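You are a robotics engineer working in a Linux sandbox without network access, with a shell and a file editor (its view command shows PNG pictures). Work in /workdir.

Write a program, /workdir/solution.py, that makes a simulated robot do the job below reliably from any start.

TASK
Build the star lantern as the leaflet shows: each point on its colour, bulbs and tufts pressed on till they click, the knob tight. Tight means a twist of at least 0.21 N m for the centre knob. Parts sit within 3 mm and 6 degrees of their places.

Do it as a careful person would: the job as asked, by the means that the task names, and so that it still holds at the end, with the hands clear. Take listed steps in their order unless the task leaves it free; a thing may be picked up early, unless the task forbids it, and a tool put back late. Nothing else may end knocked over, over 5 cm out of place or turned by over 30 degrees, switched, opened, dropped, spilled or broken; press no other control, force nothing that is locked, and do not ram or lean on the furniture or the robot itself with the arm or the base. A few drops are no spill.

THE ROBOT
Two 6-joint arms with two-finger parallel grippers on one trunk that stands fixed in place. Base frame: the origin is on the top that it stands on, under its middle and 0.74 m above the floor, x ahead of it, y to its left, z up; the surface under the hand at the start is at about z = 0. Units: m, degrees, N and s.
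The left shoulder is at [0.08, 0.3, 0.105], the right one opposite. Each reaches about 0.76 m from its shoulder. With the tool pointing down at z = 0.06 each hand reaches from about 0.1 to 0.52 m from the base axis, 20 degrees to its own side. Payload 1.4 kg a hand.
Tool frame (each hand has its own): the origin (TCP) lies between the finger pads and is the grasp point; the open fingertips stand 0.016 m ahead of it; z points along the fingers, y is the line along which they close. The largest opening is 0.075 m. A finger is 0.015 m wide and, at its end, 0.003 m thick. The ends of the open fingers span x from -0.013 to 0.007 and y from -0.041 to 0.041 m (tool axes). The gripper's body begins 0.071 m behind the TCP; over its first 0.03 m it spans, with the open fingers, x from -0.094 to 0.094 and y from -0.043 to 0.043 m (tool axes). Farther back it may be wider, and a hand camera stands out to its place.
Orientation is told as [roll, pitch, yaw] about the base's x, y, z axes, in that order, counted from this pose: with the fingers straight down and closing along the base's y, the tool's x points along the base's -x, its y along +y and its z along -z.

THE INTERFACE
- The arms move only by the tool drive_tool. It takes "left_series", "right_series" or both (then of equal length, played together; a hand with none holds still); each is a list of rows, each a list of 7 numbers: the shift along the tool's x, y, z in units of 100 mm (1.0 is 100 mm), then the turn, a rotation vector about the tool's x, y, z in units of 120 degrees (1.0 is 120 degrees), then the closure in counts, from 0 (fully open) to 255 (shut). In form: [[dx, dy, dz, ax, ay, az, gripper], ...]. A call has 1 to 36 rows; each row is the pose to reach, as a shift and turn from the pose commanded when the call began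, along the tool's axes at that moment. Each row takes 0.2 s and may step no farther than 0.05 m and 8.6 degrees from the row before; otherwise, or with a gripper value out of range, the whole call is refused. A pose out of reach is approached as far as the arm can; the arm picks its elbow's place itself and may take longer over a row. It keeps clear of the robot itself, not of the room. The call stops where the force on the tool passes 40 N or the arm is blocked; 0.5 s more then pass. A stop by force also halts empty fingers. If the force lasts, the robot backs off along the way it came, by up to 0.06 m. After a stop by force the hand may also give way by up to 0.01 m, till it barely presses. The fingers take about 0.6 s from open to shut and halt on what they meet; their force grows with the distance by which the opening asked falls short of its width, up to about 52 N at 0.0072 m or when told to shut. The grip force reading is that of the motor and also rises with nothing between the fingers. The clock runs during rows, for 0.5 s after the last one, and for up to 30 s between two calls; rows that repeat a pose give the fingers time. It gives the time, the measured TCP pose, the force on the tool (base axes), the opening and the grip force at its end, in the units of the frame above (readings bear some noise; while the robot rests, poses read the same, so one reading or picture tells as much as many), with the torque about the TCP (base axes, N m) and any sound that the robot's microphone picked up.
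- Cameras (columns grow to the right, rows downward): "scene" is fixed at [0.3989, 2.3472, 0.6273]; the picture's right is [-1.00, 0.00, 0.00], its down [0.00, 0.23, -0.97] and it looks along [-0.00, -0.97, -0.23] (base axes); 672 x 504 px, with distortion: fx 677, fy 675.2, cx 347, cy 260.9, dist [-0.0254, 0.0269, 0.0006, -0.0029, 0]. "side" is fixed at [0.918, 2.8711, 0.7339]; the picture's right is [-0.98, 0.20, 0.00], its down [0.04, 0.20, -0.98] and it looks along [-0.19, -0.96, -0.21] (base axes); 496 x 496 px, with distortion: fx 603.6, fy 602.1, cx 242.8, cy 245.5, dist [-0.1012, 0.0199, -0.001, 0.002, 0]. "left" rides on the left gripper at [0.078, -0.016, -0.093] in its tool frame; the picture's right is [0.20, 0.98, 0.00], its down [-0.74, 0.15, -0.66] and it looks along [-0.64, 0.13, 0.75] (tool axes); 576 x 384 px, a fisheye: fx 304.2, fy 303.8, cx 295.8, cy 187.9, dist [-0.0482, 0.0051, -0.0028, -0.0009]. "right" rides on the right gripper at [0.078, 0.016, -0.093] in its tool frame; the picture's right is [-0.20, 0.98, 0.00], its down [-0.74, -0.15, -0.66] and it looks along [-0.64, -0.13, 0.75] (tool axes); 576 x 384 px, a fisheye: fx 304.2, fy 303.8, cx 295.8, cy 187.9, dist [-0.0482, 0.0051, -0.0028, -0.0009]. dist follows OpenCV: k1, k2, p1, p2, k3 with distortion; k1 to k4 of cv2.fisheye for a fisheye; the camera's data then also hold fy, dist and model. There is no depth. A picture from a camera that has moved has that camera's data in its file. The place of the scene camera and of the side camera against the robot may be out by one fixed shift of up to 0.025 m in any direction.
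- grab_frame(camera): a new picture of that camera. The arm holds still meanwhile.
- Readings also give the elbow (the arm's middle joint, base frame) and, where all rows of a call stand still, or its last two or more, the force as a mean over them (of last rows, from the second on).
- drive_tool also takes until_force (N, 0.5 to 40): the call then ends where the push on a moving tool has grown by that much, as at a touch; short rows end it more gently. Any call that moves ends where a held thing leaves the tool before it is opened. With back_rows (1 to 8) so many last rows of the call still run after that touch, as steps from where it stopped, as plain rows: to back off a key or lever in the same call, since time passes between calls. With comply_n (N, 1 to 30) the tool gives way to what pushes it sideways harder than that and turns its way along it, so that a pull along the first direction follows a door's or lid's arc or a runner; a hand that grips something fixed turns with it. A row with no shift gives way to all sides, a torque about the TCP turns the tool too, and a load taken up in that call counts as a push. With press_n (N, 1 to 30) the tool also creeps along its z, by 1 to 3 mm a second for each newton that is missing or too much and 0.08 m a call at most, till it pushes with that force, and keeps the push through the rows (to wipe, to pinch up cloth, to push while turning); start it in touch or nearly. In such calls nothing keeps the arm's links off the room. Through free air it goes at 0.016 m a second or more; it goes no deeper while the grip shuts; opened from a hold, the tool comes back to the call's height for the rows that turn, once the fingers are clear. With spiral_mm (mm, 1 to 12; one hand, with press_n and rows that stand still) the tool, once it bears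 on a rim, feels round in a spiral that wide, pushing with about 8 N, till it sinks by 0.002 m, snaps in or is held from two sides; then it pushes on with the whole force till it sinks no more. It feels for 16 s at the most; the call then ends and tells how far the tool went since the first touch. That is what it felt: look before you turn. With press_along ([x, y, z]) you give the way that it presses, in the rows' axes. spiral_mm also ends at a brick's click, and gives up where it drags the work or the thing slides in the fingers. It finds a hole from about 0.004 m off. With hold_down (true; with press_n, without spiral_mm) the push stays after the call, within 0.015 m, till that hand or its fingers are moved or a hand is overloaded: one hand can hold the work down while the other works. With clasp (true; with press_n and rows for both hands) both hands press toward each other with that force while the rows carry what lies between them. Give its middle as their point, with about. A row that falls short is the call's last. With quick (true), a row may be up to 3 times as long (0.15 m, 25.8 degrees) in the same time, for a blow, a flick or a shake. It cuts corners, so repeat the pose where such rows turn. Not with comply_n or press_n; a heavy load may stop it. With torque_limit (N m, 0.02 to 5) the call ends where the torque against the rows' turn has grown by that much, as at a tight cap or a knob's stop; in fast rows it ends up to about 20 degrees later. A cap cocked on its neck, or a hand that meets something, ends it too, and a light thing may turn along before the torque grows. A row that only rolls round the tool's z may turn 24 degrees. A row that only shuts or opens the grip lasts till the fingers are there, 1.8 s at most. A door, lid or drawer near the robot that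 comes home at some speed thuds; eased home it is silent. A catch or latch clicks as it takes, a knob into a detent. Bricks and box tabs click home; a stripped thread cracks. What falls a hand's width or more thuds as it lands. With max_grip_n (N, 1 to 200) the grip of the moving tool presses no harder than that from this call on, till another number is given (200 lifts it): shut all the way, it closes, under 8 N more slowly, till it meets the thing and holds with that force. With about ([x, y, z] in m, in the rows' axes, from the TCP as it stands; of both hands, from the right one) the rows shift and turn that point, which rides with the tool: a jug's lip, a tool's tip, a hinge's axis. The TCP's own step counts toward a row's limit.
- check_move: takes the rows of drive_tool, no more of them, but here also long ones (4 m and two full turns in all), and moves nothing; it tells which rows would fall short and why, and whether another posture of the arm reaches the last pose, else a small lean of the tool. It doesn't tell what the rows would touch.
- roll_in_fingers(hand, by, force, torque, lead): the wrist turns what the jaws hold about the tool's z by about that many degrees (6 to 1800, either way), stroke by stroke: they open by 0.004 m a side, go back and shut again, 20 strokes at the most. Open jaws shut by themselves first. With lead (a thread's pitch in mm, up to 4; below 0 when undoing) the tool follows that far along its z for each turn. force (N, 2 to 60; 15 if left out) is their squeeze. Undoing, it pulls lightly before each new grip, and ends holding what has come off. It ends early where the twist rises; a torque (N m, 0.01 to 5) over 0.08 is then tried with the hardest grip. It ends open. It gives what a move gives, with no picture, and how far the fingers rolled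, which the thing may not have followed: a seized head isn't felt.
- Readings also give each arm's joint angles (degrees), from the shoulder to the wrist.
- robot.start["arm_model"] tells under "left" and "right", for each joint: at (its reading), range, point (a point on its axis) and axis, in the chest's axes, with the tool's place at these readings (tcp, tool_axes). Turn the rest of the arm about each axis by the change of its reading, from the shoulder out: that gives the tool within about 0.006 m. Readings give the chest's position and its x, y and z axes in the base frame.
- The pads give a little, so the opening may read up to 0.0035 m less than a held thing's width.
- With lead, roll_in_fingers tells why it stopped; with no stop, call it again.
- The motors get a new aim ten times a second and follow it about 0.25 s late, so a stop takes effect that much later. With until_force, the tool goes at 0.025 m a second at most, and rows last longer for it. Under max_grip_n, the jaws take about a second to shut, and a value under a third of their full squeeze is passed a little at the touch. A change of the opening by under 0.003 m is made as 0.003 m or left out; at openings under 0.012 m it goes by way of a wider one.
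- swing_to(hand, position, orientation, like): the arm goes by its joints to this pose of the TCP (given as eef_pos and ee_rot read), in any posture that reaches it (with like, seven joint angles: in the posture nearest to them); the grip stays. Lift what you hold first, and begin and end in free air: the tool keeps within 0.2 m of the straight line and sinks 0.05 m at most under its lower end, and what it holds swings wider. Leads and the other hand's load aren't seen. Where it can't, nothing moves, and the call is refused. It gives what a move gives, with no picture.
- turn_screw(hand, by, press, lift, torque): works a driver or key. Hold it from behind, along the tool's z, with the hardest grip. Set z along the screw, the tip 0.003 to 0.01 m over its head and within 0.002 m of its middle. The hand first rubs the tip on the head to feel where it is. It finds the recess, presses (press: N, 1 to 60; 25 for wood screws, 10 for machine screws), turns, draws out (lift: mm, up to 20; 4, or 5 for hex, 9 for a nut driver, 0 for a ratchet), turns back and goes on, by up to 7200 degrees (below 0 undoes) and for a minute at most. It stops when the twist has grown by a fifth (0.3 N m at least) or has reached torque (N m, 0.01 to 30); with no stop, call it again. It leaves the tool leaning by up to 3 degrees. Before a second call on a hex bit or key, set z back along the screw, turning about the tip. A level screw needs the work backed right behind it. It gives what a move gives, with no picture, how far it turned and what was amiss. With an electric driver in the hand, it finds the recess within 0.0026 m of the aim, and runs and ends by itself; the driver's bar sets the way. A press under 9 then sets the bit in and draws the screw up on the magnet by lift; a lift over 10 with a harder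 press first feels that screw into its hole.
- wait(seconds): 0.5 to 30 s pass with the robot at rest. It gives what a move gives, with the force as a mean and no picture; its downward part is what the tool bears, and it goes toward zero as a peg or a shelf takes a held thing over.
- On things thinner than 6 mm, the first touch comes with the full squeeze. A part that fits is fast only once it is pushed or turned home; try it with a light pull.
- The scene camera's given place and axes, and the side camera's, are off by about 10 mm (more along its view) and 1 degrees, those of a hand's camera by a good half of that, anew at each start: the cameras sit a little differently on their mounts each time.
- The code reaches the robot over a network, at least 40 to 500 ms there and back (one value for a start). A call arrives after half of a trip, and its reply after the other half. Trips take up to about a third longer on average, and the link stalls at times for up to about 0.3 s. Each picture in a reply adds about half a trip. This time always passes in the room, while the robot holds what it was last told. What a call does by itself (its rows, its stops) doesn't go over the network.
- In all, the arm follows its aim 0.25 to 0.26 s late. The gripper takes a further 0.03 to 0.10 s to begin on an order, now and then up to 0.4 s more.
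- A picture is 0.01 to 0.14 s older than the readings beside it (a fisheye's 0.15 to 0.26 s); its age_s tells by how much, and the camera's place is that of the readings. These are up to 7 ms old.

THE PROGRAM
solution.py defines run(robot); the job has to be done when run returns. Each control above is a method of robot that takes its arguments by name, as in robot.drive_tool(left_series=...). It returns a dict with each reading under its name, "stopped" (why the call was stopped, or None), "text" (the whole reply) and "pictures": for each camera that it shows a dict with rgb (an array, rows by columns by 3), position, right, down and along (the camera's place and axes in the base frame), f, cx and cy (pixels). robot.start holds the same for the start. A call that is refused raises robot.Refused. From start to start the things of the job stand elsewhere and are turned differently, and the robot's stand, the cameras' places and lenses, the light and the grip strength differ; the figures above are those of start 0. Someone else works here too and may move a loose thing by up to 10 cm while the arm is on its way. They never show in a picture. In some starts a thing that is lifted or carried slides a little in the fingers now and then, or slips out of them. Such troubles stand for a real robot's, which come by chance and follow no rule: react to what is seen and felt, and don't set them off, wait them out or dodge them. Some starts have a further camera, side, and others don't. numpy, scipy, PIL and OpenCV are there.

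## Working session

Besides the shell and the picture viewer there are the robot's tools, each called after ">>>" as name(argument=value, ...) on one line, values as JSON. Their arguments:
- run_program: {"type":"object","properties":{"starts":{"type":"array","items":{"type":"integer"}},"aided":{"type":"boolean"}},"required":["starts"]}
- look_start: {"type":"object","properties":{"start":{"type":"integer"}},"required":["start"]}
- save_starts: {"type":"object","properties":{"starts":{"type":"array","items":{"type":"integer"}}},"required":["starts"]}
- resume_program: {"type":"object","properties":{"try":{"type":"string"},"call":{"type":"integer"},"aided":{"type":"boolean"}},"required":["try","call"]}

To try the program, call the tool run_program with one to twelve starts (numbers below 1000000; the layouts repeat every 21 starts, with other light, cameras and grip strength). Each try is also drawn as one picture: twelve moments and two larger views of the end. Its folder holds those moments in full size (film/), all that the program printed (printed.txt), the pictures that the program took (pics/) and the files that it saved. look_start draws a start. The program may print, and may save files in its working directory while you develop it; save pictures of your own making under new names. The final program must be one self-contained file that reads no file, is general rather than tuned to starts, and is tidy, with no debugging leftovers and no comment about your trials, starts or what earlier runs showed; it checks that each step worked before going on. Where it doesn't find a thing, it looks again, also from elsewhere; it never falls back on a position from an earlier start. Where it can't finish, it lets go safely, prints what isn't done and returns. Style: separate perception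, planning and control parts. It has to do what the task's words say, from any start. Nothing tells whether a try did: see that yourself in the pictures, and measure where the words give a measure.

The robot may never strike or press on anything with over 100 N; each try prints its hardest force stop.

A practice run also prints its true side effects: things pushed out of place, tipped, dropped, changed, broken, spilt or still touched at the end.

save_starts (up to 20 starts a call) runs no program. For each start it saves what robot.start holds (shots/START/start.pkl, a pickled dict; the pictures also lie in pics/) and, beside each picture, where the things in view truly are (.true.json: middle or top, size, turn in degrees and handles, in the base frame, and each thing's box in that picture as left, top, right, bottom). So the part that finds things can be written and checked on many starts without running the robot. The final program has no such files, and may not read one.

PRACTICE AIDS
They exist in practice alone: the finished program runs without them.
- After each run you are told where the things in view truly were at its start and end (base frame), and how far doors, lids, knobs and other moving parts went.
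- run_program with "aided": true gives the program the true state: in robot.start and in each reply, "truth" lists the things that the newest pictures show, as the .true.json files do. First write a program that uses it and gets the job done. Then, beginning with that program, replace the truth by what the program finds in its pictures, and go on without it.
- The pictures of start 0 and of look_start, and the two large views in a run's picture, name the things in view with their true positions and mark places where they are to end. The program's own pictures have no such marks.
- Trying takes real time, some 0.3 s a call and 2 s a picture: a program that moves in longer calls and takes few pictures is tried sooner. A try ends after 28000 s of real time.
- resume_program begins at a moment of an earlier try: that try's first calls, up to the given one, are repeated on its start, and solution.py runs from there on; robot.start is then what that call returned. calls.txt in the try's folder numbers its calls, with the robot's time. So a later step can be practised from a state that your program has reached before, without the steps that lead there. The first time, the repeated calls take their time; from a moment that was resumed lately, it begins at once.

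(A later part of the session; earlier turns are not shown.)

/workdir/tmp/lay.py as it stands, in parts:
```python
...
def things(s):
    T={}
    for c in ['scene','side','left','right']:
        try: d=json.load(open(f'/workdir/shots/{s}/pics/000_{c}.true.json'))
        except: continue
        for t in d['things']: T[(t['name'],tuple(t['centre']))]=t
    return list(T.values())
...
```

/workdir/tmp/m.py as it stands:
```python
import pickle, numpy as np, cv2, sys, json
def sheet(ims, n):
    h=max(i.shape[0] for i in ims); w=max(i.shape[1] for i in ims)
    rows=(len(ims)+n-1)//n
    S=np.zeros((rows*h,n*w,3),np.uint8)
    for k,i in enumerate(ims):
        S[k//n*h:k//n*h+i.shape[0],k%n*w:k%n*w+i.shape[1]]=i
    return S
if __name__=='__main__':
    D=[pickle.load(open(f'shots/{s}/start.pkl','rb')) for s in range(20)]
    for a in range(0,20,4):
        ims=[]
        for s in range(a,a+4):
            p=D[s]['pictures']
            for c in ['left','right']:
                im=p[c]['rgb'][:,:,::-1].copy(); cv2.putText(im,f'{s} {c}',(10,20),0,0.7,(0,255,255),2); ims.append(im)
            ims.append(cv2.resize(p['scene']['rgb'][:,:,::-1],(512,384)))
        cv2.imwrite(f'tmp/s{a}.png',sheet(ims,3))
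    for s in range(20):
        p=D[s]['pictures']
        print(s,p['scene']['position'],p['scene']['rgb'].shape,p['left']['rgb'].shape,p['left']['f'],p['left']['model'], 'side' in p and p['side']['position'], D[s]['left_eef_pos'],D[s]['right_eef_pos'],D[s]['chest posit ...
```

View /workdir/tmp/lay.png

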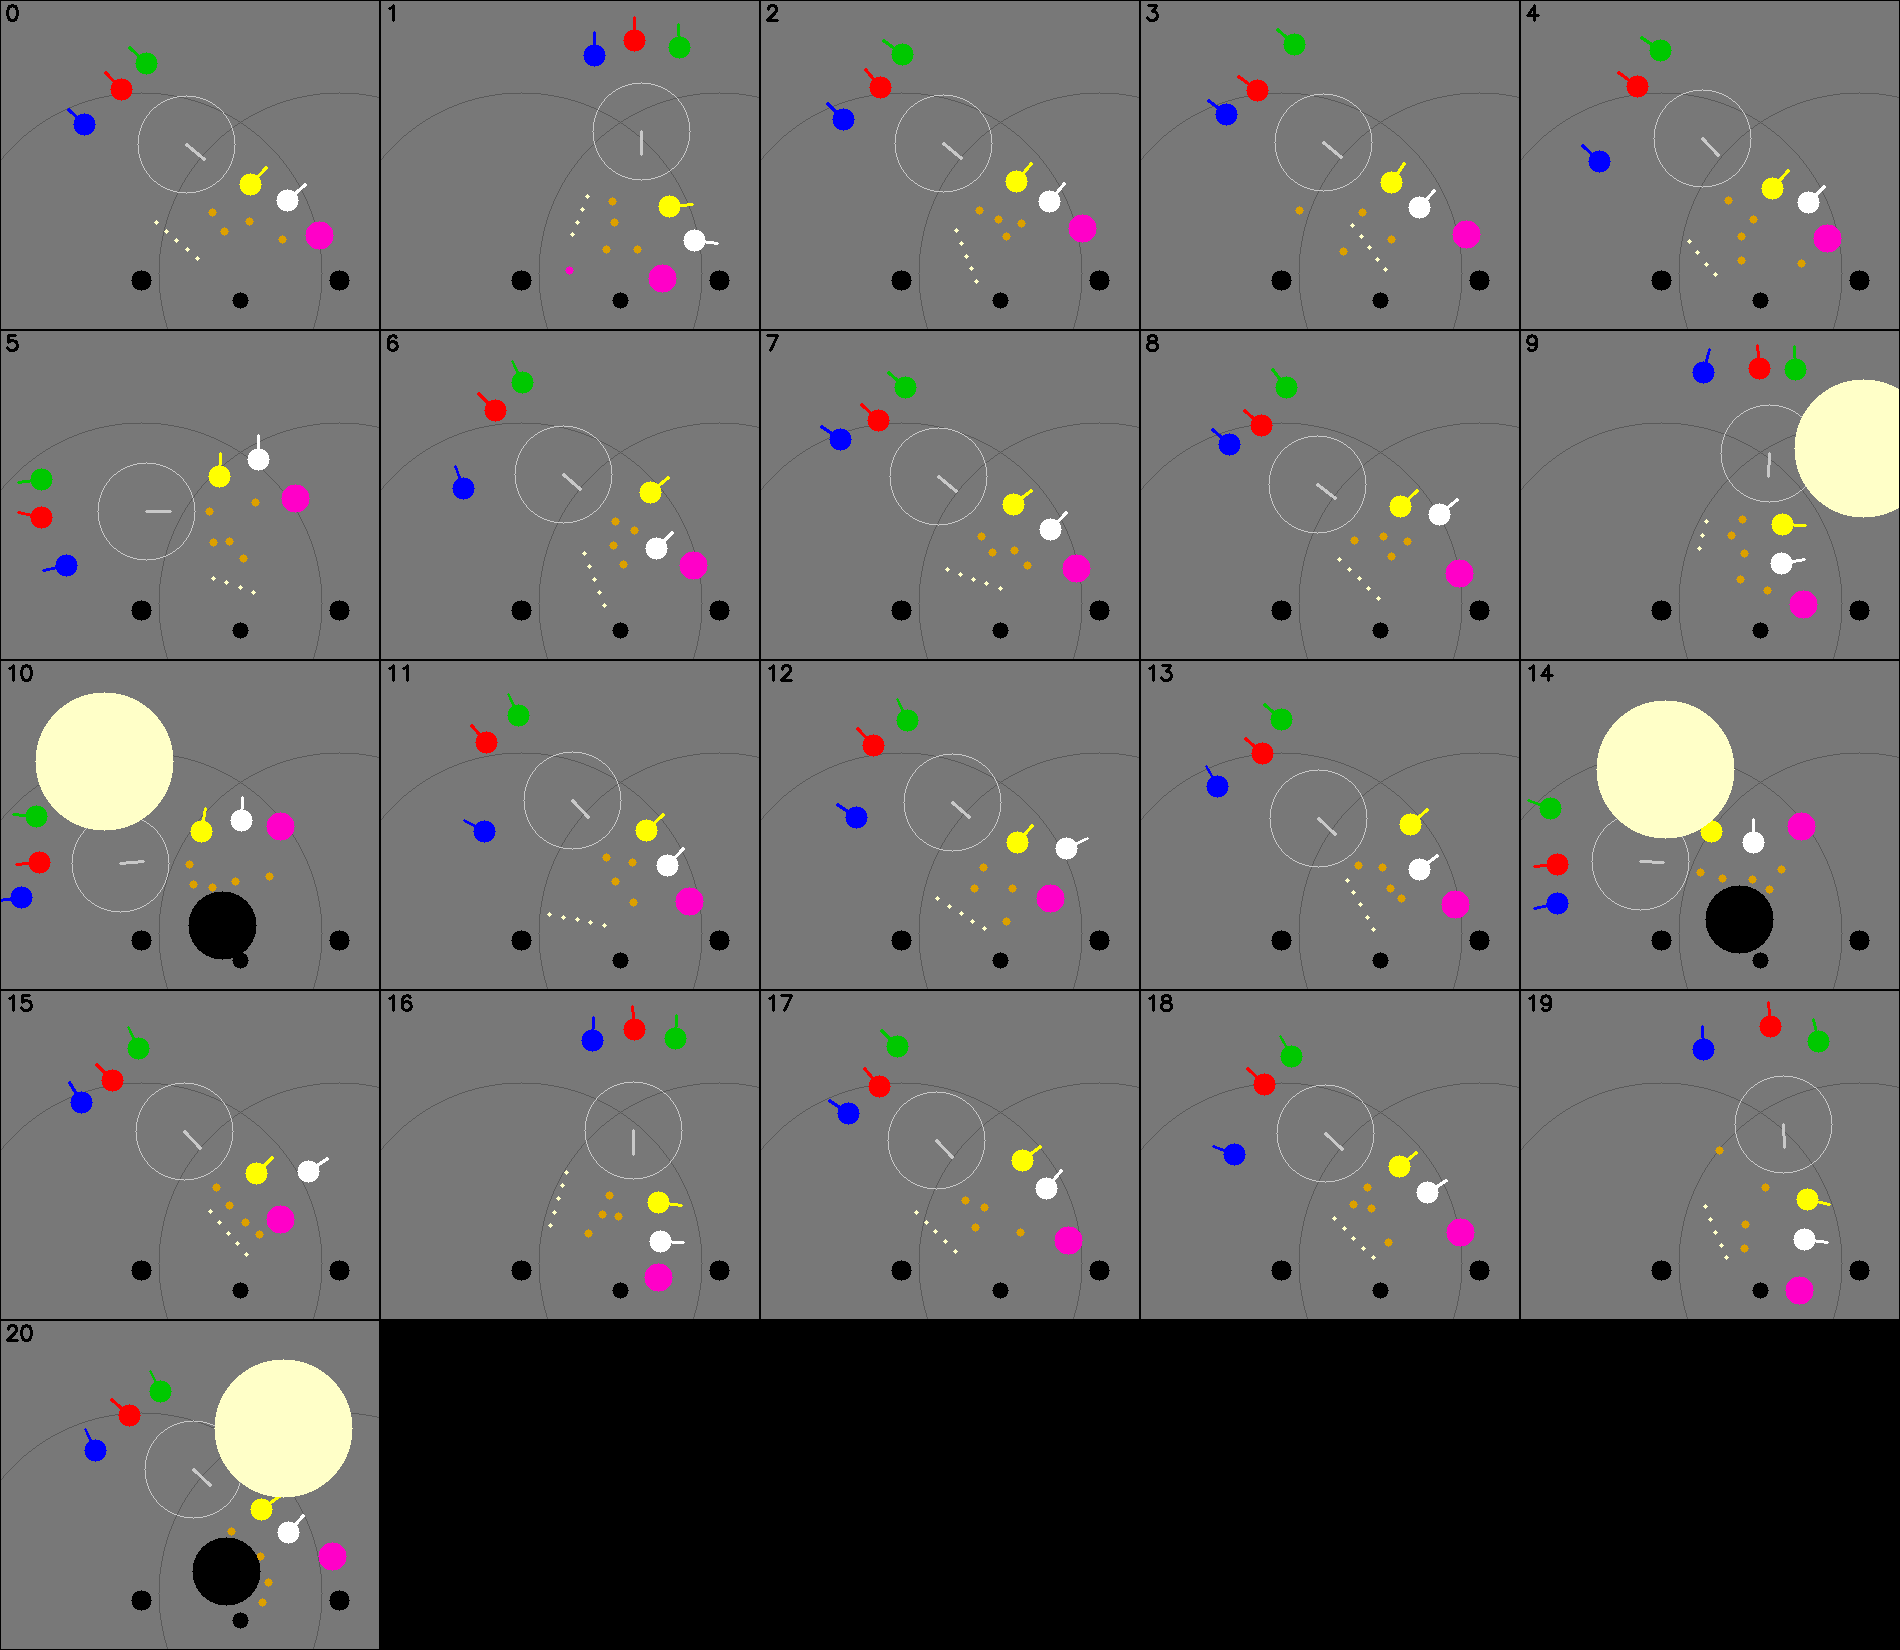

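```bash
cd /workdir; python3 - <<'E'
import sys; sys.path.insert(0,'tmp')
from lay import things
for s in [9,10,14,20,21,22]:
    print(s)
    for t in things(s):
        if 'point' not in t['name'] or s>20: print('  ',{k:v for k,v in t.items() if k!='box'})
E
python3 - <<'E'
import pickle,numpy as np
for s in [0,1,19,21]:
    d=pickle.load(open(f'/workdir/shots/{s}/start.pkl','rb'))
    for h in ['left','right']:
        m=d['arm_model'][h]; print(s,h,m['at'],m['range'])
        p=d['pictures'][h]
        from scipy.spatial.transform import Rotation as R
        Rt=R.from_euler('xyz',d[h+'_ee_rot'],degrees=True).as_matrix()@np.diag([-1,1,-1])
        print('   ',np.round(Rt.T@(p['position']-np.array(d[h+'_eef_pos'])),4), np.round(Rt.T@np.array([p['right'],p['down'],p['along']]).T,4).T.tolist(),p['cx'],p['cy'],p['f'],p['fy'],p['dist'])
E
```

```text
9
   {'name': 'star frame', 'centre': [0.536, -0.028, 0.039], 'size': [0.299, 0.301, 0.079], 'yaw': 177.0, 'tilt': 0, 'foot_top_z': [-0.001, 0.078]}
   {'name': 'centre rosette', 'centre': [0.078, -0.133, 0.009], 'size': [0.088, 0.084, 0.018], 'yaw': 175.0, 'tilt': 0, 'foot_top_z': [0.0, 0.018]}
   {'name': 'lantern bulb', 'centre': [0.328, 0.162, 0.022], 'size': [0.018, 0.018, 0.032], 'yaw': 166.0, 'tilt': 0, 'foot_top_z': [0.006, 0.038]}
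   {'name': 'lantern bulb', 'centre': [0.287, 0.173, 0.022], 'size': [0.018, 0.018, 0.032], 'yaw': 166.0, 'tilt': 0, 'foot_top_z': [0.006, 0.038]}
   {'name': 'lantern bulb', 'centre': [0.246, 0.183, 0.022], 'size': [0.018, 0.018, 0.032], 'yaw': 166.0, 'tilt': 0, 'foot_top_z': [0.006, 0.038]}
   {'name': 'tinsel tuft', 'centre': [0.336, 0.053, 0.014], 'size': [0.027, 0.027, 0.028], 'yaw': 164.0, 'tilt': 0, 'foot_top_z': [0.0, 0.029]}
   {'name': 'tinsel tuft', 'centre': [0.285, 0.086, 0.014], 'size': [0.027, 0.027, 0.028], 'yaw': 161.0, 'tilt': 0, 'foot_top_z': [0.0, 0.029]}
   {'name': 'tinsel tuft', 'centre': [0.233, 0.048, 0.014], 'size': [0.027, 0.027, 0.028], 'yaw': -172.0, 'tilt': 0, 'foot_top_z': [0.0, 0.029]}
   {'name': 'tinsel tuft', 'centre': [0.121, -0.022, 0.014], 'size': [0.027, 0.027, 0.028], 'yaw': -179.0, 'tilt': 0, 'foot_top_z': [0.0, 0.029]}
   {'name': 'tinsel tuft', 'centre': [0.153, 0.059, 0.014], 'size': [0.027, 0.027, 0.028], 'yaw': -156.0, 'tilt': 0, 'foot_top_z': [0.0, 0.029]}
   {'name': 'lantern leaflet', 'centre': [0.55, -0.314, 0.133], 'size': [0.42, 0.193, 0.265], 'yaw': -180.0, 'tilt': 0, 'foot_top_z': [0.0, 0.265]}
10
   {'name': 'star frame', 'centre': [0.292, 0.361, 0.039], 'size': [0.299, 0.301, 0.079], 'yaw': -85.0, 'tilt': 0, 'foot_top_z': [-0.001, 0.078]}
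   {'name': 'centre rosette', 'centre': [0.404, -0.122, 0.009], 'size': [0.088, 0.084, 0.018], 'yaw': -119.0, 'tilt': 0, 'foot_top_z': [0.0, 0.018]}
   {'name': 'tinsel tuft', 'centre': [0.23, 0.142, 0.014], 'size': [0.027, 0.027, 0.028], 'yaw': -64.0, 'tilt': 0, 'foot_top_z': [0.0, 0.029]}
   {'name': 'tinsel tuft', 'centre': [0.289, 0.152, 0.014], 'size': [0.027, 0.027, 0.028], 'yaw': -87.0, 'tilt': 0, 'foot_top_z': [0.0, 0.029]}
   {'name': 'tinsel tuft', 'centre': [0.221, 0.083, 0.014], 'size': [0.027, 0.027, 0.028], 'yaw': -97.0, 'tilt': 0, 'foot_top_z': [0.0, 0.029]}
   {'name': 'tinsel tuft', 'centre': [0.238, 0.013, 0.014], 'size': [0.027, 0.027, 0.028], 'yaw': -100.0, 'tilt': 0, 'foot_top_z': [0.0, 0.029]}
   {'name': 'tinsel tuft', 'centre': [0.254, -0.089, 0.014], 'size': [0.027, 0.027, 0.028], 'yaw': -63.0, 'tilt': 0, 'foot_top_z': [0.0, 0.029]}
   {'name': 'centre knob', 'centre': [0.184, 0.017, 0.011], 'size': [0.03, 0.03, 0.021], 'yaw': -92.0, 'tilt': 0, 'foot_top_z': [0.0, 0.021]}
   {'name': 'lantern leaflet', 'centre': [0.603, 0.411, 0.133], 'size': [0.42, 0.193, 0.265], 'yaw': -92.0, 'tilt': 0, 'foot_top_z': [0.0, 0.265]}
   {'name': 'bulb block', 'centre': [0.104, 0.053, 0.008], 'size': [0.21, 0.034, 0.016], 'yaw': -75.0, 'tilt': 0, 'foot_top_z': [0.0, 0.016]}
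14
   {'name': 'star frame', 'centre': [0.298, 0.363, 0.039], 'size': [0.299, 0.301, 0.079], 'yaw': -91.0, 'tilt': 0, 'foot_top_z': [-0.001, 0.078]}
   {'name': 'centre rosette', 'centre': [0.406, -0.125, 0.009], 'size': [0.088, 0.084, 0.018], 'yaw': -73.0, 'tilt': 0, 'foot_top_z': [0.0, 0.018]}
   {'name': 'lantern bulb', 'centre': [0.119, 0.103, 0.022], 'size': [0.018, 0.018, 0.032], 'yaw': -83.0, 'tilt': 0, 'foot_top_z': [0.006, 0.038]}
   {'name': 'tinsel tuft', 'centre': [0.265, 0.181, 0.014], 'size': [0.027, 0.027, 0.028], 'yaw': -91.0, 'tilt': 0, 'foot_top_z': [0.0, 0.029]}
   {'name': 'tinsel tuft', 'centre': [0.248, 0.113, 0.014], 'size': [0.027, 0.027, 0.028], 'yaw': -111.0, 'tilt': 0, 'foot_top_z': [0.0, 0.029]}
   {'name': 'tinsel tuft', 'centre': [0.245, 0.023, 0.014], 'size': [0.027, 0.027, 0.028], 'yaw': -78.0, 'tilt': 0, 'foot_top_z': [0.0, 0.029]}
   {'name': 'tinsel tuft', 'centre': [0.215, -0.029, 0.014], 'size': [0.027, 0.027, 0.028], 'yaw': -107.0, 'tilt': 0, 'foot_top_z': [0.0, 0.029]}
   {'name': 'tinsel tuft', 'centre': [0.273, -0.065, 0.014], 'size': [0.027, 0.027, 0.028], 'yaw': -69.0, 'tilt': 0, 'foot_top_z': [0.0, 0.029]}
   {'name': 'lantern leaflet', 'centre': [0.578, 0.286, 0.133], 'size': [0.42, 0.193, 0.265], 'yaw': -87.0, 'tilt': 0, 'foot_top_z': [0.0, 0.265]}
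   {'name': 'bulb block', 'centre': [0.124, 0.061, 0.008], 'size': [0.21, 0.034, 0.016], 'yaw': -83.0, 'tilt': 0, 'foot_top_z': [0.0, 0.016]}
20
   {'name': 'star frame', 'centre': [0.456, 0.14, 0.039], 'size': [0.299, 0.301, 0.079], 'yaw': -135.0, 'tilt': 0, 'foot_top_z': [-0.001, 0.078]}
   {'name': 'centre rosette', 'centre': [0.193, -0.279, 0.009], 'size': [0.088, 0.084, 0.018], 'yaw': -156.0, 'tilt': 0, 'foot_top_z': [0.0, 0.018]}
   {'name': 'tinsel tuft', 'centre': [0.268, 0.027, 0.014], 'size': [0.027, 0.027, 0.028], 'yaw': -114.0, 'tilt': 0, 'foot_top_z': [0.0, 0.029]}
   {'name': 'tinsel tuft', 'centre': [0.213, -0.01, 0.014], 'size': [0.027, 0.027, 0.028], 'yaw': -138.0, 'tilt': 0, 'foot_top_z': [0.0, 0.029]}
   {'name': 'tinsel tuft', 'centre': [0.192, -0.061, 0.014], 'size': [0.027, 0.027, 0.028], 'yaw': -125.0, 'tilt': 0, 'foot_top_z': [0.0, 0.029]}
   {'name': 'tinsel tuft', 'centre': [0.115, -0.085, 0.014], 'size': [0.027, 0.027, 0.028], 'yaw': -144.0, 'tilt': 0, 'foot_top_z': [0.0, 0.029]}
   {'name': 'tinsel tuft', 'centre': [0.052, -0.067, 0.014], 'size': [0.027, 0.027, 0.028], 'yaw': -136.0, 'tilt': 0, 'foot_top_z': [0.0, 0.029]}
   {'name': 'lantern leaflet', 'centre': [0.581, -0.133, 0.133], 'size': [0.42, 0.193, 0.265], 'yaw': -136.0, 'tilt': 0, 'foot_top_z': [0.0, 0.265]}
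   {'name': 'bulb block', 'centre': [0.148, 0.04, 0.008], 'size': [0.21, 0.034, 0.016], 'yaw': -136.0, 'tilt': 0, 'foot_top_z': [0.0, 0.016]}
21
   {'name': 'star frame', 'centre': [0.471, 0.162, 0.039], 'size': [0.299, 0.301, 0.079], 'yaw': -129.0, 'tilt': 0, 'foot_top_z': [-0.001, 0.078]}
   {'name': 'red star point', 'centre': [0.639, 0.358, 0.032], 'size': [0.126, 0.079, 0.063], 'yaw': 45.0, 'tilt': 0, 'foot_top_z': [0.0, 0.063]}
   {'name': 'yellow star point', 'centre': [0.35, -0.033, 0.032], 'size': [0.126, 0.079, 0.063], 'yaw': -42.0, 'tilt': 0, 'foot_top_z': [0.0, 0.063]}
   {'name': 'green star point', 'centre': [0.718, 0.282, 0.032], 'size': [0.126, 0.079, 0.063], 'yaw': 49.0, 'tilt': 0, 'foot_top_z': [0.0, 0.063]}
   {'name': 'blue star point', 'centre': [0.531, 0.47, 0.032], 'size': [0.126, 0.079, 0.063], 'yaw': 47.0, 'tilt': 0, 'foot_top_z': [0.0, 0.063]}
   {'name': 'white star point', 'centre': [0.303, -0.145, 0.032], 'size': [0.126, 0.079, 0.063], 'yaw': -48.0, 'tilt': 0, 'foot_top_z': [0.0, 0.063]}
   {'name': 'centre rosette', 'centre': [0.194, -0.241, 0.009], 'size': [0.088, 0.084, 0.018], 'yaw': -152.0, 'tilt': 0, 'foot_top_z': [0.0, 0.018]}
   {'name': 'lantern bulb', 'centre': [0.236, 0.254, 0.022], 'size': [0.018, 0.018, 0.032], 'yaw': -132.0, 'tilt': 0, 'foot_top_z': [0.006, 0.038]}
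   {'name': 'lantern bulb', 'centre': [0.208, 0.222, 0.022], 'size': [0.018, 0.018, 0.032], 'yaw': -132.0, 'tilt': 0, 'foot_top_z': [0.006, 0.038]}
   {'name': 'lantern bulb', 'centre': [0.18, 0.191, 0.022], 'size': [0.018, 0.018, 0.032], 'yaw': -132.0, 'tilt': 0, 'foot_top_z': [0.006, 0.038]}
   {'name': 'lantern bulb', 'centre': [0.152, 0.16, 0.022], 'size': [0.018, 0.018, 0.032], 'yaw': -132.0, 'tilt': 0, 'foot_top_z': [0.006, 0.038]}
   {'name': 'lantern bulb', 'centre': [0.125, 0.128, 0.022], 'size': [0.018, 0.018, 0.032], 'yaw': -132.0, 'tilt': 0, 'foot_top_z': [0.006, 0.038]}
   {'name': 'tinsel tuft', 'centre': [0.264, 0.083, 0.014], 'size': [0.027, 0.027, 0.028], 'yaw': -130.0, 'tilt': 0, 'foot_top_z': [0.0, 0.029]}
   {'name': 'tinsel tuft', 'centre': [0.208, 0.046, 0.014], 'size': [0.027, 0.027, 0.028], 'yaw': -111.0, 'tilt': 0, 'foot_top_z': [0.0, 0.029]}
   {'name': 'tinsel tuft', 'centre': [0.239, -0.028, 0.014], 'size': [0.027, 0.027, 0.028], 'yaw': -138.0, 'tilt': 0, 'foot_top_z': [0.0, 0.029]}
   {'name': 'tinsel tuft', 'centre': [0.182, -0.13, 0.014], 'size': [0.027, 0.027, 0.028], 'yaw': -134.0, 'tilt': 0, 'foot_top_z': [0.0, 0.029]}
22
   {'name': 'star frame', 'centre': [0.51, -0.065, 0.039], 'size': [0.299, 0.301, 0.079], 'yaw': -179.0, 'tilt': 0, 'foot_top_z': [-0.001, 0.078]}
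   {'name': 'red star point', 'centre': [0.786, -0.045, 0.032], 'size': [0.126, 0.079, 0.063], 'yaw': 0.0, 'tilt': 0, 'foot_top_z': [0.0, 0.063]}
   {'name': 'yellow star point', 'centre': [0.284, -0.149, 0.032], 'size': [0.126, 0.079, 0.063], 'yaw': -86.0, 'tilt': 0, 'foot_top_z': [0.0, 0.063]}
   {'name': 'green star point', 'centre': [0.765, -0.179, 0.032], 'size': [0.126, 0.079, 0.063], 'yaw': 1.0, 'tilt': 0, 'foot_top_z': [0.0, 0.063]}
   {'name': 'blue star point', 'centre': [0.741, 0.077, 0.032], 'size': [0.126, 0.079, 0.063], 'yaw': 0.0, 'tilt': 0, 'foot_top_z': [0.0, 0.063]}
   {'name': 'white star point', 'centre': [0.179, -0.225, 0.032], 'size': [0.126, 0.079, 0.063], 'yaw': -96.0, 'tilt': 0, 'foot_top_z': [0.0, 0.063]}
   {'name': 'centre rosette', 'centre': [0.066, -0.129, 0.009], 'size': [0.088, 0.084, 0.018], 'yaw': 170.0, 'tilt': 0, 'foot_top_z': [0.0, 0.018]}
   {'name': 'lantern bulb', 'centre': [0.313, 0.097, 0.022], 'size': [0.018, 0.018, 0.032], 'yaw': 158.0, 'tilt': 0, 'foot_top_z': [0.006, 0.038]}
   {'name': 'lantern bulb', 'centre': [0.274, 0.113, 0.022], 'size': [0.018, 0.018, 0.032], 'yaw': 158.0, 'tilt': 0, 'foot_top_z': [0.006, 0.038]}
   {'name': 'lantern bulb', 'centre': [0.236, 0.129, 0.022], 'size': [0.018, 0.018, 0.032], 'yaw': 158.0, 'tilt': 0, 'foot_top_z': [0.006, 0.038]}
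   {'name': 'lantern bulb', 'centre': [0.158, 0.161, 0.022], 'size': [0.018, 0.018, 0.032], 'yaw': 158.0, 'tilt': 0, 'foot_top_z': [0.006, 0.038]}
   {'name': 'tinsel tuft', 'centre': [0.298, 0.024, 0.014], 'size': [0.027, 0.027, 0.028], 'yaw': -151.0, 'tilt': 0, 'foot_top_z': [0.0, 0.029]}
   {'name': 'tinsel tuft', 'centre': [0.234, 0.016, 0.014], 'size': [0.027, 0.027, 0.028], 'yaw': -176.0, 'tilt': 0, 'foot_top_z': [0.0, 0.029]}
   {'name': 'tinsel tuft', 'centre': [0.153, 0.041, 0.014], 'size': [0.027, 0.027, 0.028], 'yaw': 168.0, 'tilt': 0, 'foot_top_z': [0.0, 0.029]}
   {'name': 'tinsel tuft', 'centre': [0.154, -0.052, 0.014], 'size': [0.027, 0.027, 0.028], 'yaw': 166.0, 'tilt': 0, 'foot_top_z': [0.0, 0.029]}
   {'name': 'lantern leaflet', 'centre': [0.529, -0.352, 0.133], 'size': [0.42, 0.193, 0.265], 'yaw': -179.0, 'tilt': 0, 'foot_top_z': [0.0, 0.265]}
0 left [0.58, 25.19, 0.0, 76.11, 79.39, 89.15, 1.06] [[-148.0, 173.0], [-88.0, 118.0], [0.0, 0.0], [2.0, 175.0], [-88.0, 88.0], [2.0, 178.0], [-118.0, 118.0]]
    [ 0.0784 -0.0155 -0.093 ] [[0.2036, 0.9791, -0.0004], [-0.7385, 0.1533, -0.6565], [-0.6427, 0.134, 0.7543]] 295.8 187.9 304.2 303.8 [-0.0482  0.0051 -0.0028 -0.0009]
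0 right [0.51, 25.56, 0.0, 73.98, 81.53, 89.28, 0.93] [[-148.0, 173.0], [-88.0, 118.0], [0.0, 0.0], [2.0, 175.0], [-88.0, 88.0], [2.0, 178.0], [-118.0, 118.0]]
    [ 0.0773  0.0161 -0.0936] [[-0.2022, 0.9793, -0.0012], [-0.7386, -0.1534, -0.6564], [-0.6431, -0.1316, 0.7543]] 295.8 187.9 304.2 303.8 [-0.0482  0.0051 -0.0028 -0.0009]
1 left [0.59, 25.04, 0.0, 76.76, 78.7, 89.37, 0.87] [[-148.0, 173.0], [-88.0, 118.0], [0.0, 0.0], [2.0, 175.0], [-88.0, 88.0], [2.0, 178.0], [-118.0, 118.0]]
    [ 0.077  -0.0165 -0.0942] [[0.2028, 0.9791, -0.0011], [-0.7386, 0.1522, -0.6568], [-0.643, 0.134, 0.7541]] 295.8 187.9 304.2 303.8 [-0.0482  0.0051 -0.0028 -0.0009]
1 right [11.87, 25.43, 0.0, 74.29, 81.37, 89.2, 11.28] [[-148.0, 173.0], [-88.0, 118.0], [0.0, 0.0], [2.0, 175.0], [-88.0, 88.0], [2.0, 178.0], [-118.0, 118.0]]
    [ 0.0772  0.0158 -0.0935] [[-0.2025, 0.9793, -0.0007], [-0.7388, -0.1532, -0.6564], [-0.6429, -0.1323, 0.7545]] 295.8 187.9 304.2 303.8 [-0.0482  0.0051 -0.0028 -0.0009]
19 left [0.55, 25.23, 0.0, 76.07, 79.17, 89.22, 1.07] [[-148.0, 173.0], [-88.0, 118.0], [0.0, 0.0], [2.0, 175.0], [-88.0, 88.0], [2.0, 178.0], [-118.0, 118.0]]
    [ 0.0768 -0.0164 -0.0937] [[0.2049, 0.9787, 0.0004], [-0.7381, 0.1548, -0.6568], [-0.6429, 0.1343, 0.754]] 295.8 187.9 304.2 303.8 [-0.0482  0.0051 -0.0028 -0.0009]
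19 right [11.03, 4.47, 0.0, 100.38, 76.09, 89.13, 10.8] [[-148.0, 173.0], [-88.0, 118.0], [0.0, 0.0], [2.0, 175.0], [-88.0, 88.0], [2.0, 178.0], [-118.0, 118.0]]
    [ 0.0775  0.0155 -0.0933] [[-0.2008, 0.9797, 0.0008], [-0.7386, -0.1508, -0.6572], [-0.6437, -0.1326, 0.7538]] 295.8 187.9 304.2 303.8 [-0.0482  0.0051 -0.0028 -0.0009]
21 left [0.56, 25.16, 0.0, 76.08, 79.4, 89.15, 1.05] [[-148.0, 173.0], [-88.0, 118.0], [0.0, 0.0], [2.0, 175.0], [-88.0, 88.0], [2.0, 178.0], [-118.0, 118.0]]
    [ 0.0778 -0.0149 -0.094 ] [[0.2012, 0.9795, 0.0011], [-0.7381, 0.1523, -0.6573], [-0.644, 0.1314, 0.7536]] 295.8 187.9 304.2 303.8 [-0.0482  0.0051 -0.0028 -0.0009]
21 right [0.49, 25.55, 0.0, 73.91, 81.56, 89.29, 0.91] [[-148.0, 173.0], [-88.0, 118.0], [0.0, 0.0], [2.0, 175.0], [-88.0, 88.0], [2.0, 178.0], [-118.0, 118.0]]
    [ 0.0769  0.0163 -0.0936] [[-0.2046, 0.9788, 0.0005], [-0.7385, -0.1541, -0.6564], [-0.6425, -0.1347, 0.7544]] 295.8 187.9 304.2 303.8 [-0.0482  0.0051 -0.0028 -0.0009]
```

```bash
cd /workdir; cat > solution.py <<'E'
import os, sys, pickle, time
import numpy as np
from scipy.spatial.transform import Rotation as Rot
D=np.diag([-1.,1,-1])
def pose(r,h):
    return np.array(r[h+'_eef_pos']), Rot.from_euler('xyz',r[h+'_ee_rot'],degrees=True).as_matrix()@D
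def run(robot):
    print(os.getcwd(), os.listdir('.'))
    r=robot.start
    def show(r):
        print(r['text']); print(list(r.keys()), list(r.get('pictures',{}).keys()))
    t=time.time()
    r=robot.drive_tool(left_series=[[0,0,0,0,0,0,0]],right_series=[[0,0,0,0,0,0,0]]); show(r); print('real',time.time()-t)
    t=time.time()
    r=robot.drive_tool(left_series=[[0,0,-.4*k,0,0,0,0] for k in (1,2,3)],right_series=[[0,0,-.4*k,0,0,0,0] for k in (1,2,3)]); show(r); print('real',time.time()-t)
    # leaflet in layout 0 near (0.6,-0.11), facing (-0.7,0.7)
    for p,o in [([0.40,0.10,0.22],[0,-25,-45]),([0.45,0.05,0.2],[0,-25,-45]),([0.42,-0.02,0.2],[0,-25,-45]),([0.5,0.1,0.2],[0,-25,-45]),([0.45,0.05,0.12],[0,-25,-45]),([0.5,0.1,0.12],[0,-25,-45])]:
        t=time.time()
        try:
            r=robot.swing_to(hand='left',position=p,orientation=o); show(r)
        except robot.Refused as e: print('refused',e); continue
        print('real',time.time()-t); t=time.time()
        r=robot.grab_frame(camera='left'); show(r); print('real',time.time()-t)
    print(robot.check_move(left_series=[[-2,0,0,0,0,0,0]])['text'])
E
```

```text
(no output)
```

>>> run_program(starts=[0])

```text
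start 0: the program ran to its end; ended at 10 s after 14 calls; force stops 0; side effects: none; picture: runs/003_start0/film.png
truly, at the start (base frame, m): star frame middle [0.471, 0.162, 0.039], turned -129.0 degrees; red star point middle [0.639, 0.358, 0.032], turned 45.0 degrees; yellow star point middle [0.35, -0.033, 0.032], turned -42.0 degrees; green star point middle [0.718, 0.282, 0.032], turned 49.0 degrees; blue star point middle [0.531, 0.47, 0.032], turned 47.0 degrees; white star point middle [0.303, -0.145, 0.032], turned -48.0 degrees; centre rosette middle [0.194, -0.241, 0.009], turned -152.0 degrees; lantern bulb middle [0.236, 0.254, 0.022], turned -132.0 degrees; lantern bulb middle [0.208, 0.222, 0.022], turned -132.0 degrees; lantern bulb middle [0.18, 0.191, 0.022], turned -132.0 degrees; lantern bulb middle [0.152, 0.16, 0.022], turned -132.0 degrees; lantern bulb middle [0.125, 0.128, 0.022], turned -132.0 degrees; tinsel tuft middle [0.264, 0.083, 0.014], turned -130.0 degrees; tinsel tuft middle [0.208, 0.046, 0.014], turned -111.0 degrees; tinsel tuft middle [0.239, -0.028, 0.014], turned -138.0 degrees; tinsel tuft middle [0.182, -0.13, 0.014], turned -134.0 degrees
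truly, at the end (base frame, m): star frame middle [0.471, 0.162, 0.039], turned -129.0 degrees; red star point middle [0.639, 0.358, 0.032], turned 45.0 degrees; yellow star point middle [0.35, -0.033, 0.032], turned -42.0 degrees; green star point middle [0.718, 0.282, 0.032], turned 49.0 degrees; blue star point middle [0.531, 0.47, 0.032], turned 47.0 degrees; white star point middle [0.303, -0.145, 0.032], turned -48.0 degrees; centre rosette middle [0.194, -0.241, 0.009], turned -152.0 degrees; lantern bulb middle [0.236, 0.254, 0.022], turned -132.0 degrees; lantern bulb middle [0.208, 0.222, 0.022], turned -132.0 degrees; lantern bulb middle [0.18, 0.191, 0.022], turned -132.0 degrees; lantern bulb middle [0.152, 0.16, 0.022], turned -132.0 degrees; lantern bulb middle [0.125, 0.128, 0.022], turned -132.0 degrees; tinsel tuft middle [0.264, 0.083, 0.014], turned -130.0 degrees; tinsel tuft middle [0.208, 0.046, 0.014], turned -111.0 degrees; tinsel tuft middle [0.239, -0.028, 0.014], turned -138.0 degrees; tinsel tuft middle [0.182, -0.13, 0.014], turned -134.0 degrees
there; nothing moved
t: 8.1
left_eef_pos: [0.4464, 0.0545, 0.1112]
left_ee_rot: [-0.1, -22.1, -43.4]
left_wrist_force: [10.0, -6.6, 3.6]
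left_wrist_torque: [0.12, 0.06, 0.1]
left_opening: 0.075
left_grip_force: 0.1
left_joint angles: [31.8, 31.5, 0.0, 67.6, 59.2, 85.6, -10.7]
left_elbow: [0.1941, 0.2172, 0.3302]
right_eef_pos: [0.3963, -0.2937, 0.1469]
right_ee_rot: [0.7, 0.7, -0.4]
right_wrist_force: [-4.3, 0.0, -3.5]
right_wrist_torque: [-0.01, -0.05, 0.0]
right_opening: 0.075
right_grip_force: 0.0
right_joint angles: [0.6, 25.8, 0.0, 68.0, 87.0, 89.3, 0.9]
right_elbow: [0.1952, -0.299, 0.3429]
chest position: [0.0001, -0.0, 0.1052]
chest axes: [[1.0, 0.0, 0.0], [0.0, 1.0, 0.0], [0.0, 0.0, 1.0]]
['stopped', 'text', 't', 'left_eef_pos', 'left_ee_rot', 'left_wrist_force', 'left_wrist_torque', 'left_opening', 'left_grip_force', 'left_joint angles', 'left_elbow', 'right_eef_pos', 'right_ee_rot', 'right_wrist_force', 'right_wrist_torque', 'right_opening', 'right_grip_force', 'right_joint angles', 'right_elbow', 'chest position', 'chest axes', 'pictures'] []
real 0.991802453994751
taken
['stopped', 'text', 'taken', 'pictures'] ['left']
real 0.9116594791412354
t: 9.4
left_eef_pos: [0.5049, 0.1051, 0.1278]
left_ee_rot: [1.5, -26.5, -42.9]
left_wrist_force: [-10.6, 4.4, -4.9]
left_wrist_torque: [-0.08, -0.05, 0.14]
left_opening: 0.075
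left_grip_force: 0.1
left_joint angles: [22.7, 34.8, 0.0, 59.6, 60.0, 82.6, -18.1]
left_elbow: [0.2172, 0.234, 0.3219]
right_eef_pos: [0.3964, -0.2937, 0.147]
right_ee_rot: [0.7, 0.7, -0.4]
right_wrist_force: [-3.0, -0.6, -3.6]
right_wrist_torque: [0.02, -0.05, -0.02]
right_opening: 0.075
right_grip_force: 0.0
right_joint angles: [0.6, 25.8, 0.0, 67.9, 87.0, 89.3, 0.9]
right_elbow: [0.1952, -0.299, 0.3429]
chest position: [0.0001, -0.0, 0.1052]
chest axes: [[1.0, 0.0, 0.0], [0.0, 1.0, 0.0], [0.0, 0.0, 1.0]]
['stopped', 'text', 't', 'left_eef_pos', 'left_ee_rot', 'left_wrist_force', 'left_wrist_torque', 'left_opening', 'left_grip_force', 'left_joint angles', 'left_elbow', 'right_eef_pos', 'right_ee_rot', 'right_wrist_force', 'right_wrist_torque', 'right_opening', 'right_grip_force', 'right_joint angles', 'right_elbow', 'chest position', 'chest axes', 'pictures'] []
real 0.7247319221496582
taken
['stopped', 'text', 'taken', 'pictures'] ['left']
real 0.9386699199676514
left hand would fall short: row 1 (row 1: joint 4 at its end (1 is at the shoulder); short by 0.159 m and 0.0 degrees; no clear posture reaches the last pose from here)
```

```bash
cd /workdir; ls -R runs/003_start0; cat runs/003_start0/calls.txt | cut -c1-250; grep -v -E "^(chest|right_elb|left_elb|.*torque|.*grip_f|.*opening|\['stopped)" runs/003_start0/printed.txt | head -90
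```

```text
runs/003_start0:
calls.txt
film
film.png
pics
printed.txt
solution.py

runs/003_start0/film:
00_0s.png
01_0s.png
02_0s.png
03_6s.png
04_6s.png
05_6s.png
06_6s.png
07_6s.png
08_6s.png
09_10s.png
10_10s.png
11_10s.png

runs/003_start0/pics:
000_left.json
000_left.png
000_right.json
000_right.png
000_scene.json
000_scene.png
000_side.json
000_side.png
004_left.json
004_left.png
006_left.json
006_left.png
009_left.json
009_left.png
012_left.json
012_left.png
014_left.json
014_left.png
1 0.9 s drive_tool
2 1.9 s drive_tool
3 3.1 s swing_to
4 3.3 s grab_frame
5 4.6 s swing_to
6 4.8 s grab_frame
7 6.1 s swing_to
8 6.3 s grab_frame
9 8.1 s swing_to
10 8.3 s grab_frame
11 9.4 s swing_to
12 9.6 s grab_frame
13 10.0 s check_move
/workdir/runs/003_start0 ['.link', 'solution.py', 'printed.txt', 'pics']
t: 0.9
left_eef_pos: [0.3974, 0.293, 0.1152]
left_ee_rot: [-0.9, 0.7, 0.4]
left_wrist_force: [0.2, 0.4, -0.6]
left_mean force: [-0.33, 0.07, -0.08]
left_joint angles: [0.6, 25.2, 0.0, 76.1, 79.4, 89.1, 1.1]
right_eef_pos: [0.3969, -0.2939, 0.1222]
right_ee_rot: [0.7, 1.1, -0.4]
right_wrist_force: [0.1, -0.4, -0.1]
right_mean force: [-0.1, 0.11, 0.0]
right_joint angles: [0.5, 25.6, 0.0, 74.0, 81.5, 89.3, 0.9]
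left joints allow a turn about the tool's z of: [120.0, -120.0]
right joints allow a turn about the tool's z of: [120.0, -120.0]
real 0.5291645526885986
t: 1.9
left_eef_pos: [0.4031, 0.2933, 0.1503]
left_ee_rot: [-0.9, -1.6, 0.5]
left_wrist_force: [-5.3, 0.3, -3.0]
left_joint angles: [0.6, 25.3, 0.0, 67.5, 85.6, 89.1, 1.0]
left hand out of reach, approached as far as the arm can: row 1 (row 1: joint 4 at its end (1 is at the shoulder); short by 0.004 m and 0.0 degrees)
right_eef_pos: [0.3996, -0.2936, 0.1458]
right_ee_rot: [0.7, -0.1, -0.4]
right_wrist_force: [-4.6, 0.3, -3.3]
right_joint angles: [0.6, 25.8, 0.0, 68.1, 86.1, 89.3, 0.9]
right hand out of reach, approached as far as the arm can: row 1 (row 1: joint 4 at its end (1 is at the shoulder); short by 0.012 m and 0.0 degrees)
left joints allow a turn about the tool's z of: [120.0, -120.0]
right joints allow a turn about the tool's z of: [120.0, -120.0]
real 0.631258487701416
t: 3.1
left_eef_pos: [0.3928, 0.0989, 0.2108]
left_ee_rot: [-1.3, -22.5, -43.1]
left_wrist_force: [-2.2, -0.5, -2.1]
left_joint angles: [29.9, 19.2, 0.0, 62.3, 76.9, 83.7, -12.3]
right_eef_pos: [0.3961, -0.2938, 0.1466]
right_ee_rot: [0.7, 0.8, -0.4]
right_wrist_force: [-3.5, -0.3, -3.0]
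right_joint angles: [0.6, 25.8, 0.0, 68.1, 86.9, 89.3, 0.9]
real 0.7808008193969727
taken
real 1.248985767364502
t: 4.6
left_eef_pos: [0.4517, 0.0516, 0.1965]
left_ee_rot: [-0.2, -25.2, -45.5]
left_wrist_force: [-9.6, 5.9, -8.9]
left_joint angles: [31.4, 37.5, 0.0, 38.2, 79.8, 83.8, -12.8]
right_eef_pos: [0.3962, -0.2937, 0.1467]
right_ee_rot: [0.7, 0.7, -0.4]
right_wrist_force: [-4.0, -0.9, -3.3]
right_joint angles: [0.6, 25.8, 0.0, 68.0, 86.9, 89.3, 0.9]
real 0.8233482837677002
taken
real 0.9347696304321289
t: 6.1
left_eef_pos: [0.416, -0.0248, 0.2051]
left_ee_rot: [-0.6, -27.0, -47.2]
left_wrist_force: [-4.9, 2.5, -3.0]
left_joint angles: [41.8, 46.5, 0.0, 20.0, 86.6, 87.0, -4.9]
right_eef_pos: [0.3962, -0.2937, 0.1468]
right_ee_rot: [0.7, 0.7, -0.4]
right_wrist_force: [-4.5, 0.1, -2.5]
right_joint angles: [0.6, 25.8, 0.0, 68.0, 87.0, 89.3, 0.9]
real 0.7176938056945801
taken
real 1.088954210281372
refused it found no way there; nothing moved
t: 8.1
left_eef_pos: [0.4464, 0.0545, 0.1112]
left_ee_rot: [-0.1, -22.1, -43.4]
left_wrist_force: [10.0, -6.6, 3.6]
left_joint angles: [31.8, 31.5, 0.0, 67.6, 59.2, 85.6, -10.7]
right_eef_pos: [0.3963, -0.2937, 0.1469]
right_ee_rot: [0.7, 0.7, -0.4]
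right_wrist_force: [-4.3, 0.0, -3.5]
right_joint angles: [0.6, 25.8, 0.0, 68.0, 87.0, 89.3, 0.9]
real 0.991802453994751
taken
real 0.9116594791412354
t: 9.4
left_eef_pos: [0.5049, 0.1051, 0.1278]
left_ee_rot: [1.5, -26.5, -42.9]
left_wrist_force: [-10.6, 4.4, -4.9]
left_joint angles: [22.7, 34.8, 0.0, 59.6, 60.0, 82.6, -18.1]
right_eef_pos: [0.3964, -0.2937, 0.147]
right_ee_rot: [0.7, 0.7, -0.4]
right_wrist_force: [-3.0, -0.6, -3.6]
right_joint angles: [0.6, 25.8, 0.0, 67.9, 87.0, 89.3, 0.9]
real 0.7247319221496582
taken
real 0.9386699199676514
```

View /workdir/runs/003_start0/film.png

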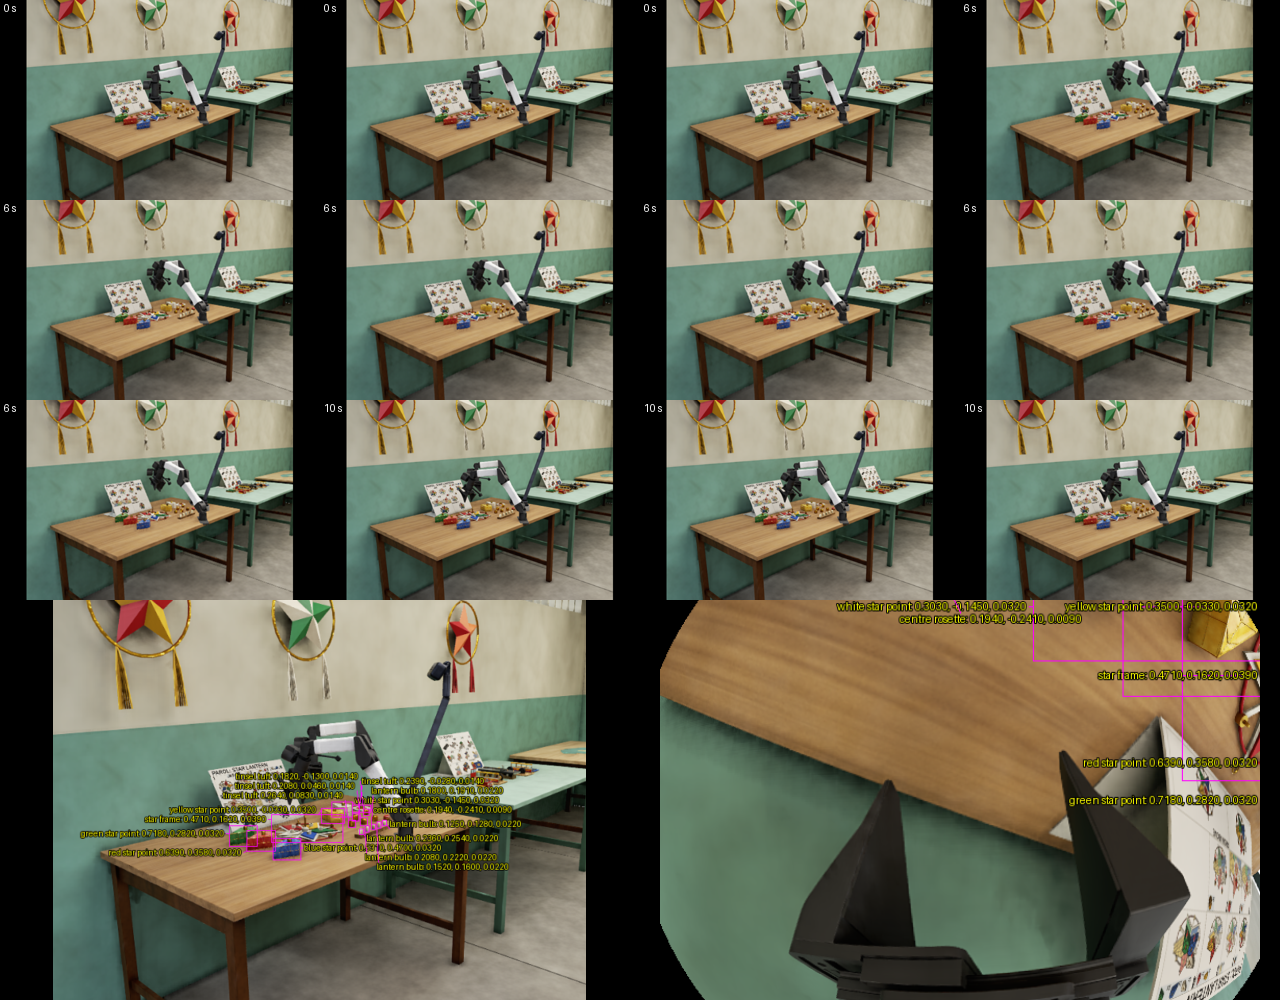

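```bash
cd /workdir; python3 - <<'E'
import cv2,sys; sys.path.insert(0,'tmp')
from m import sheet
ims=[cv2.resize(cv2.imread(f'runs/003_start0/pics/{k}_left.png')[::-1,::-1],None,fx=1.6,fy=1.6,interpolation=cv2.INTER_CUBIC) for k in ['006','009','012','014']]
cv2.imwrite('tmp/a.png',sheet(ims,2))
E
```

```text
(no output)
```

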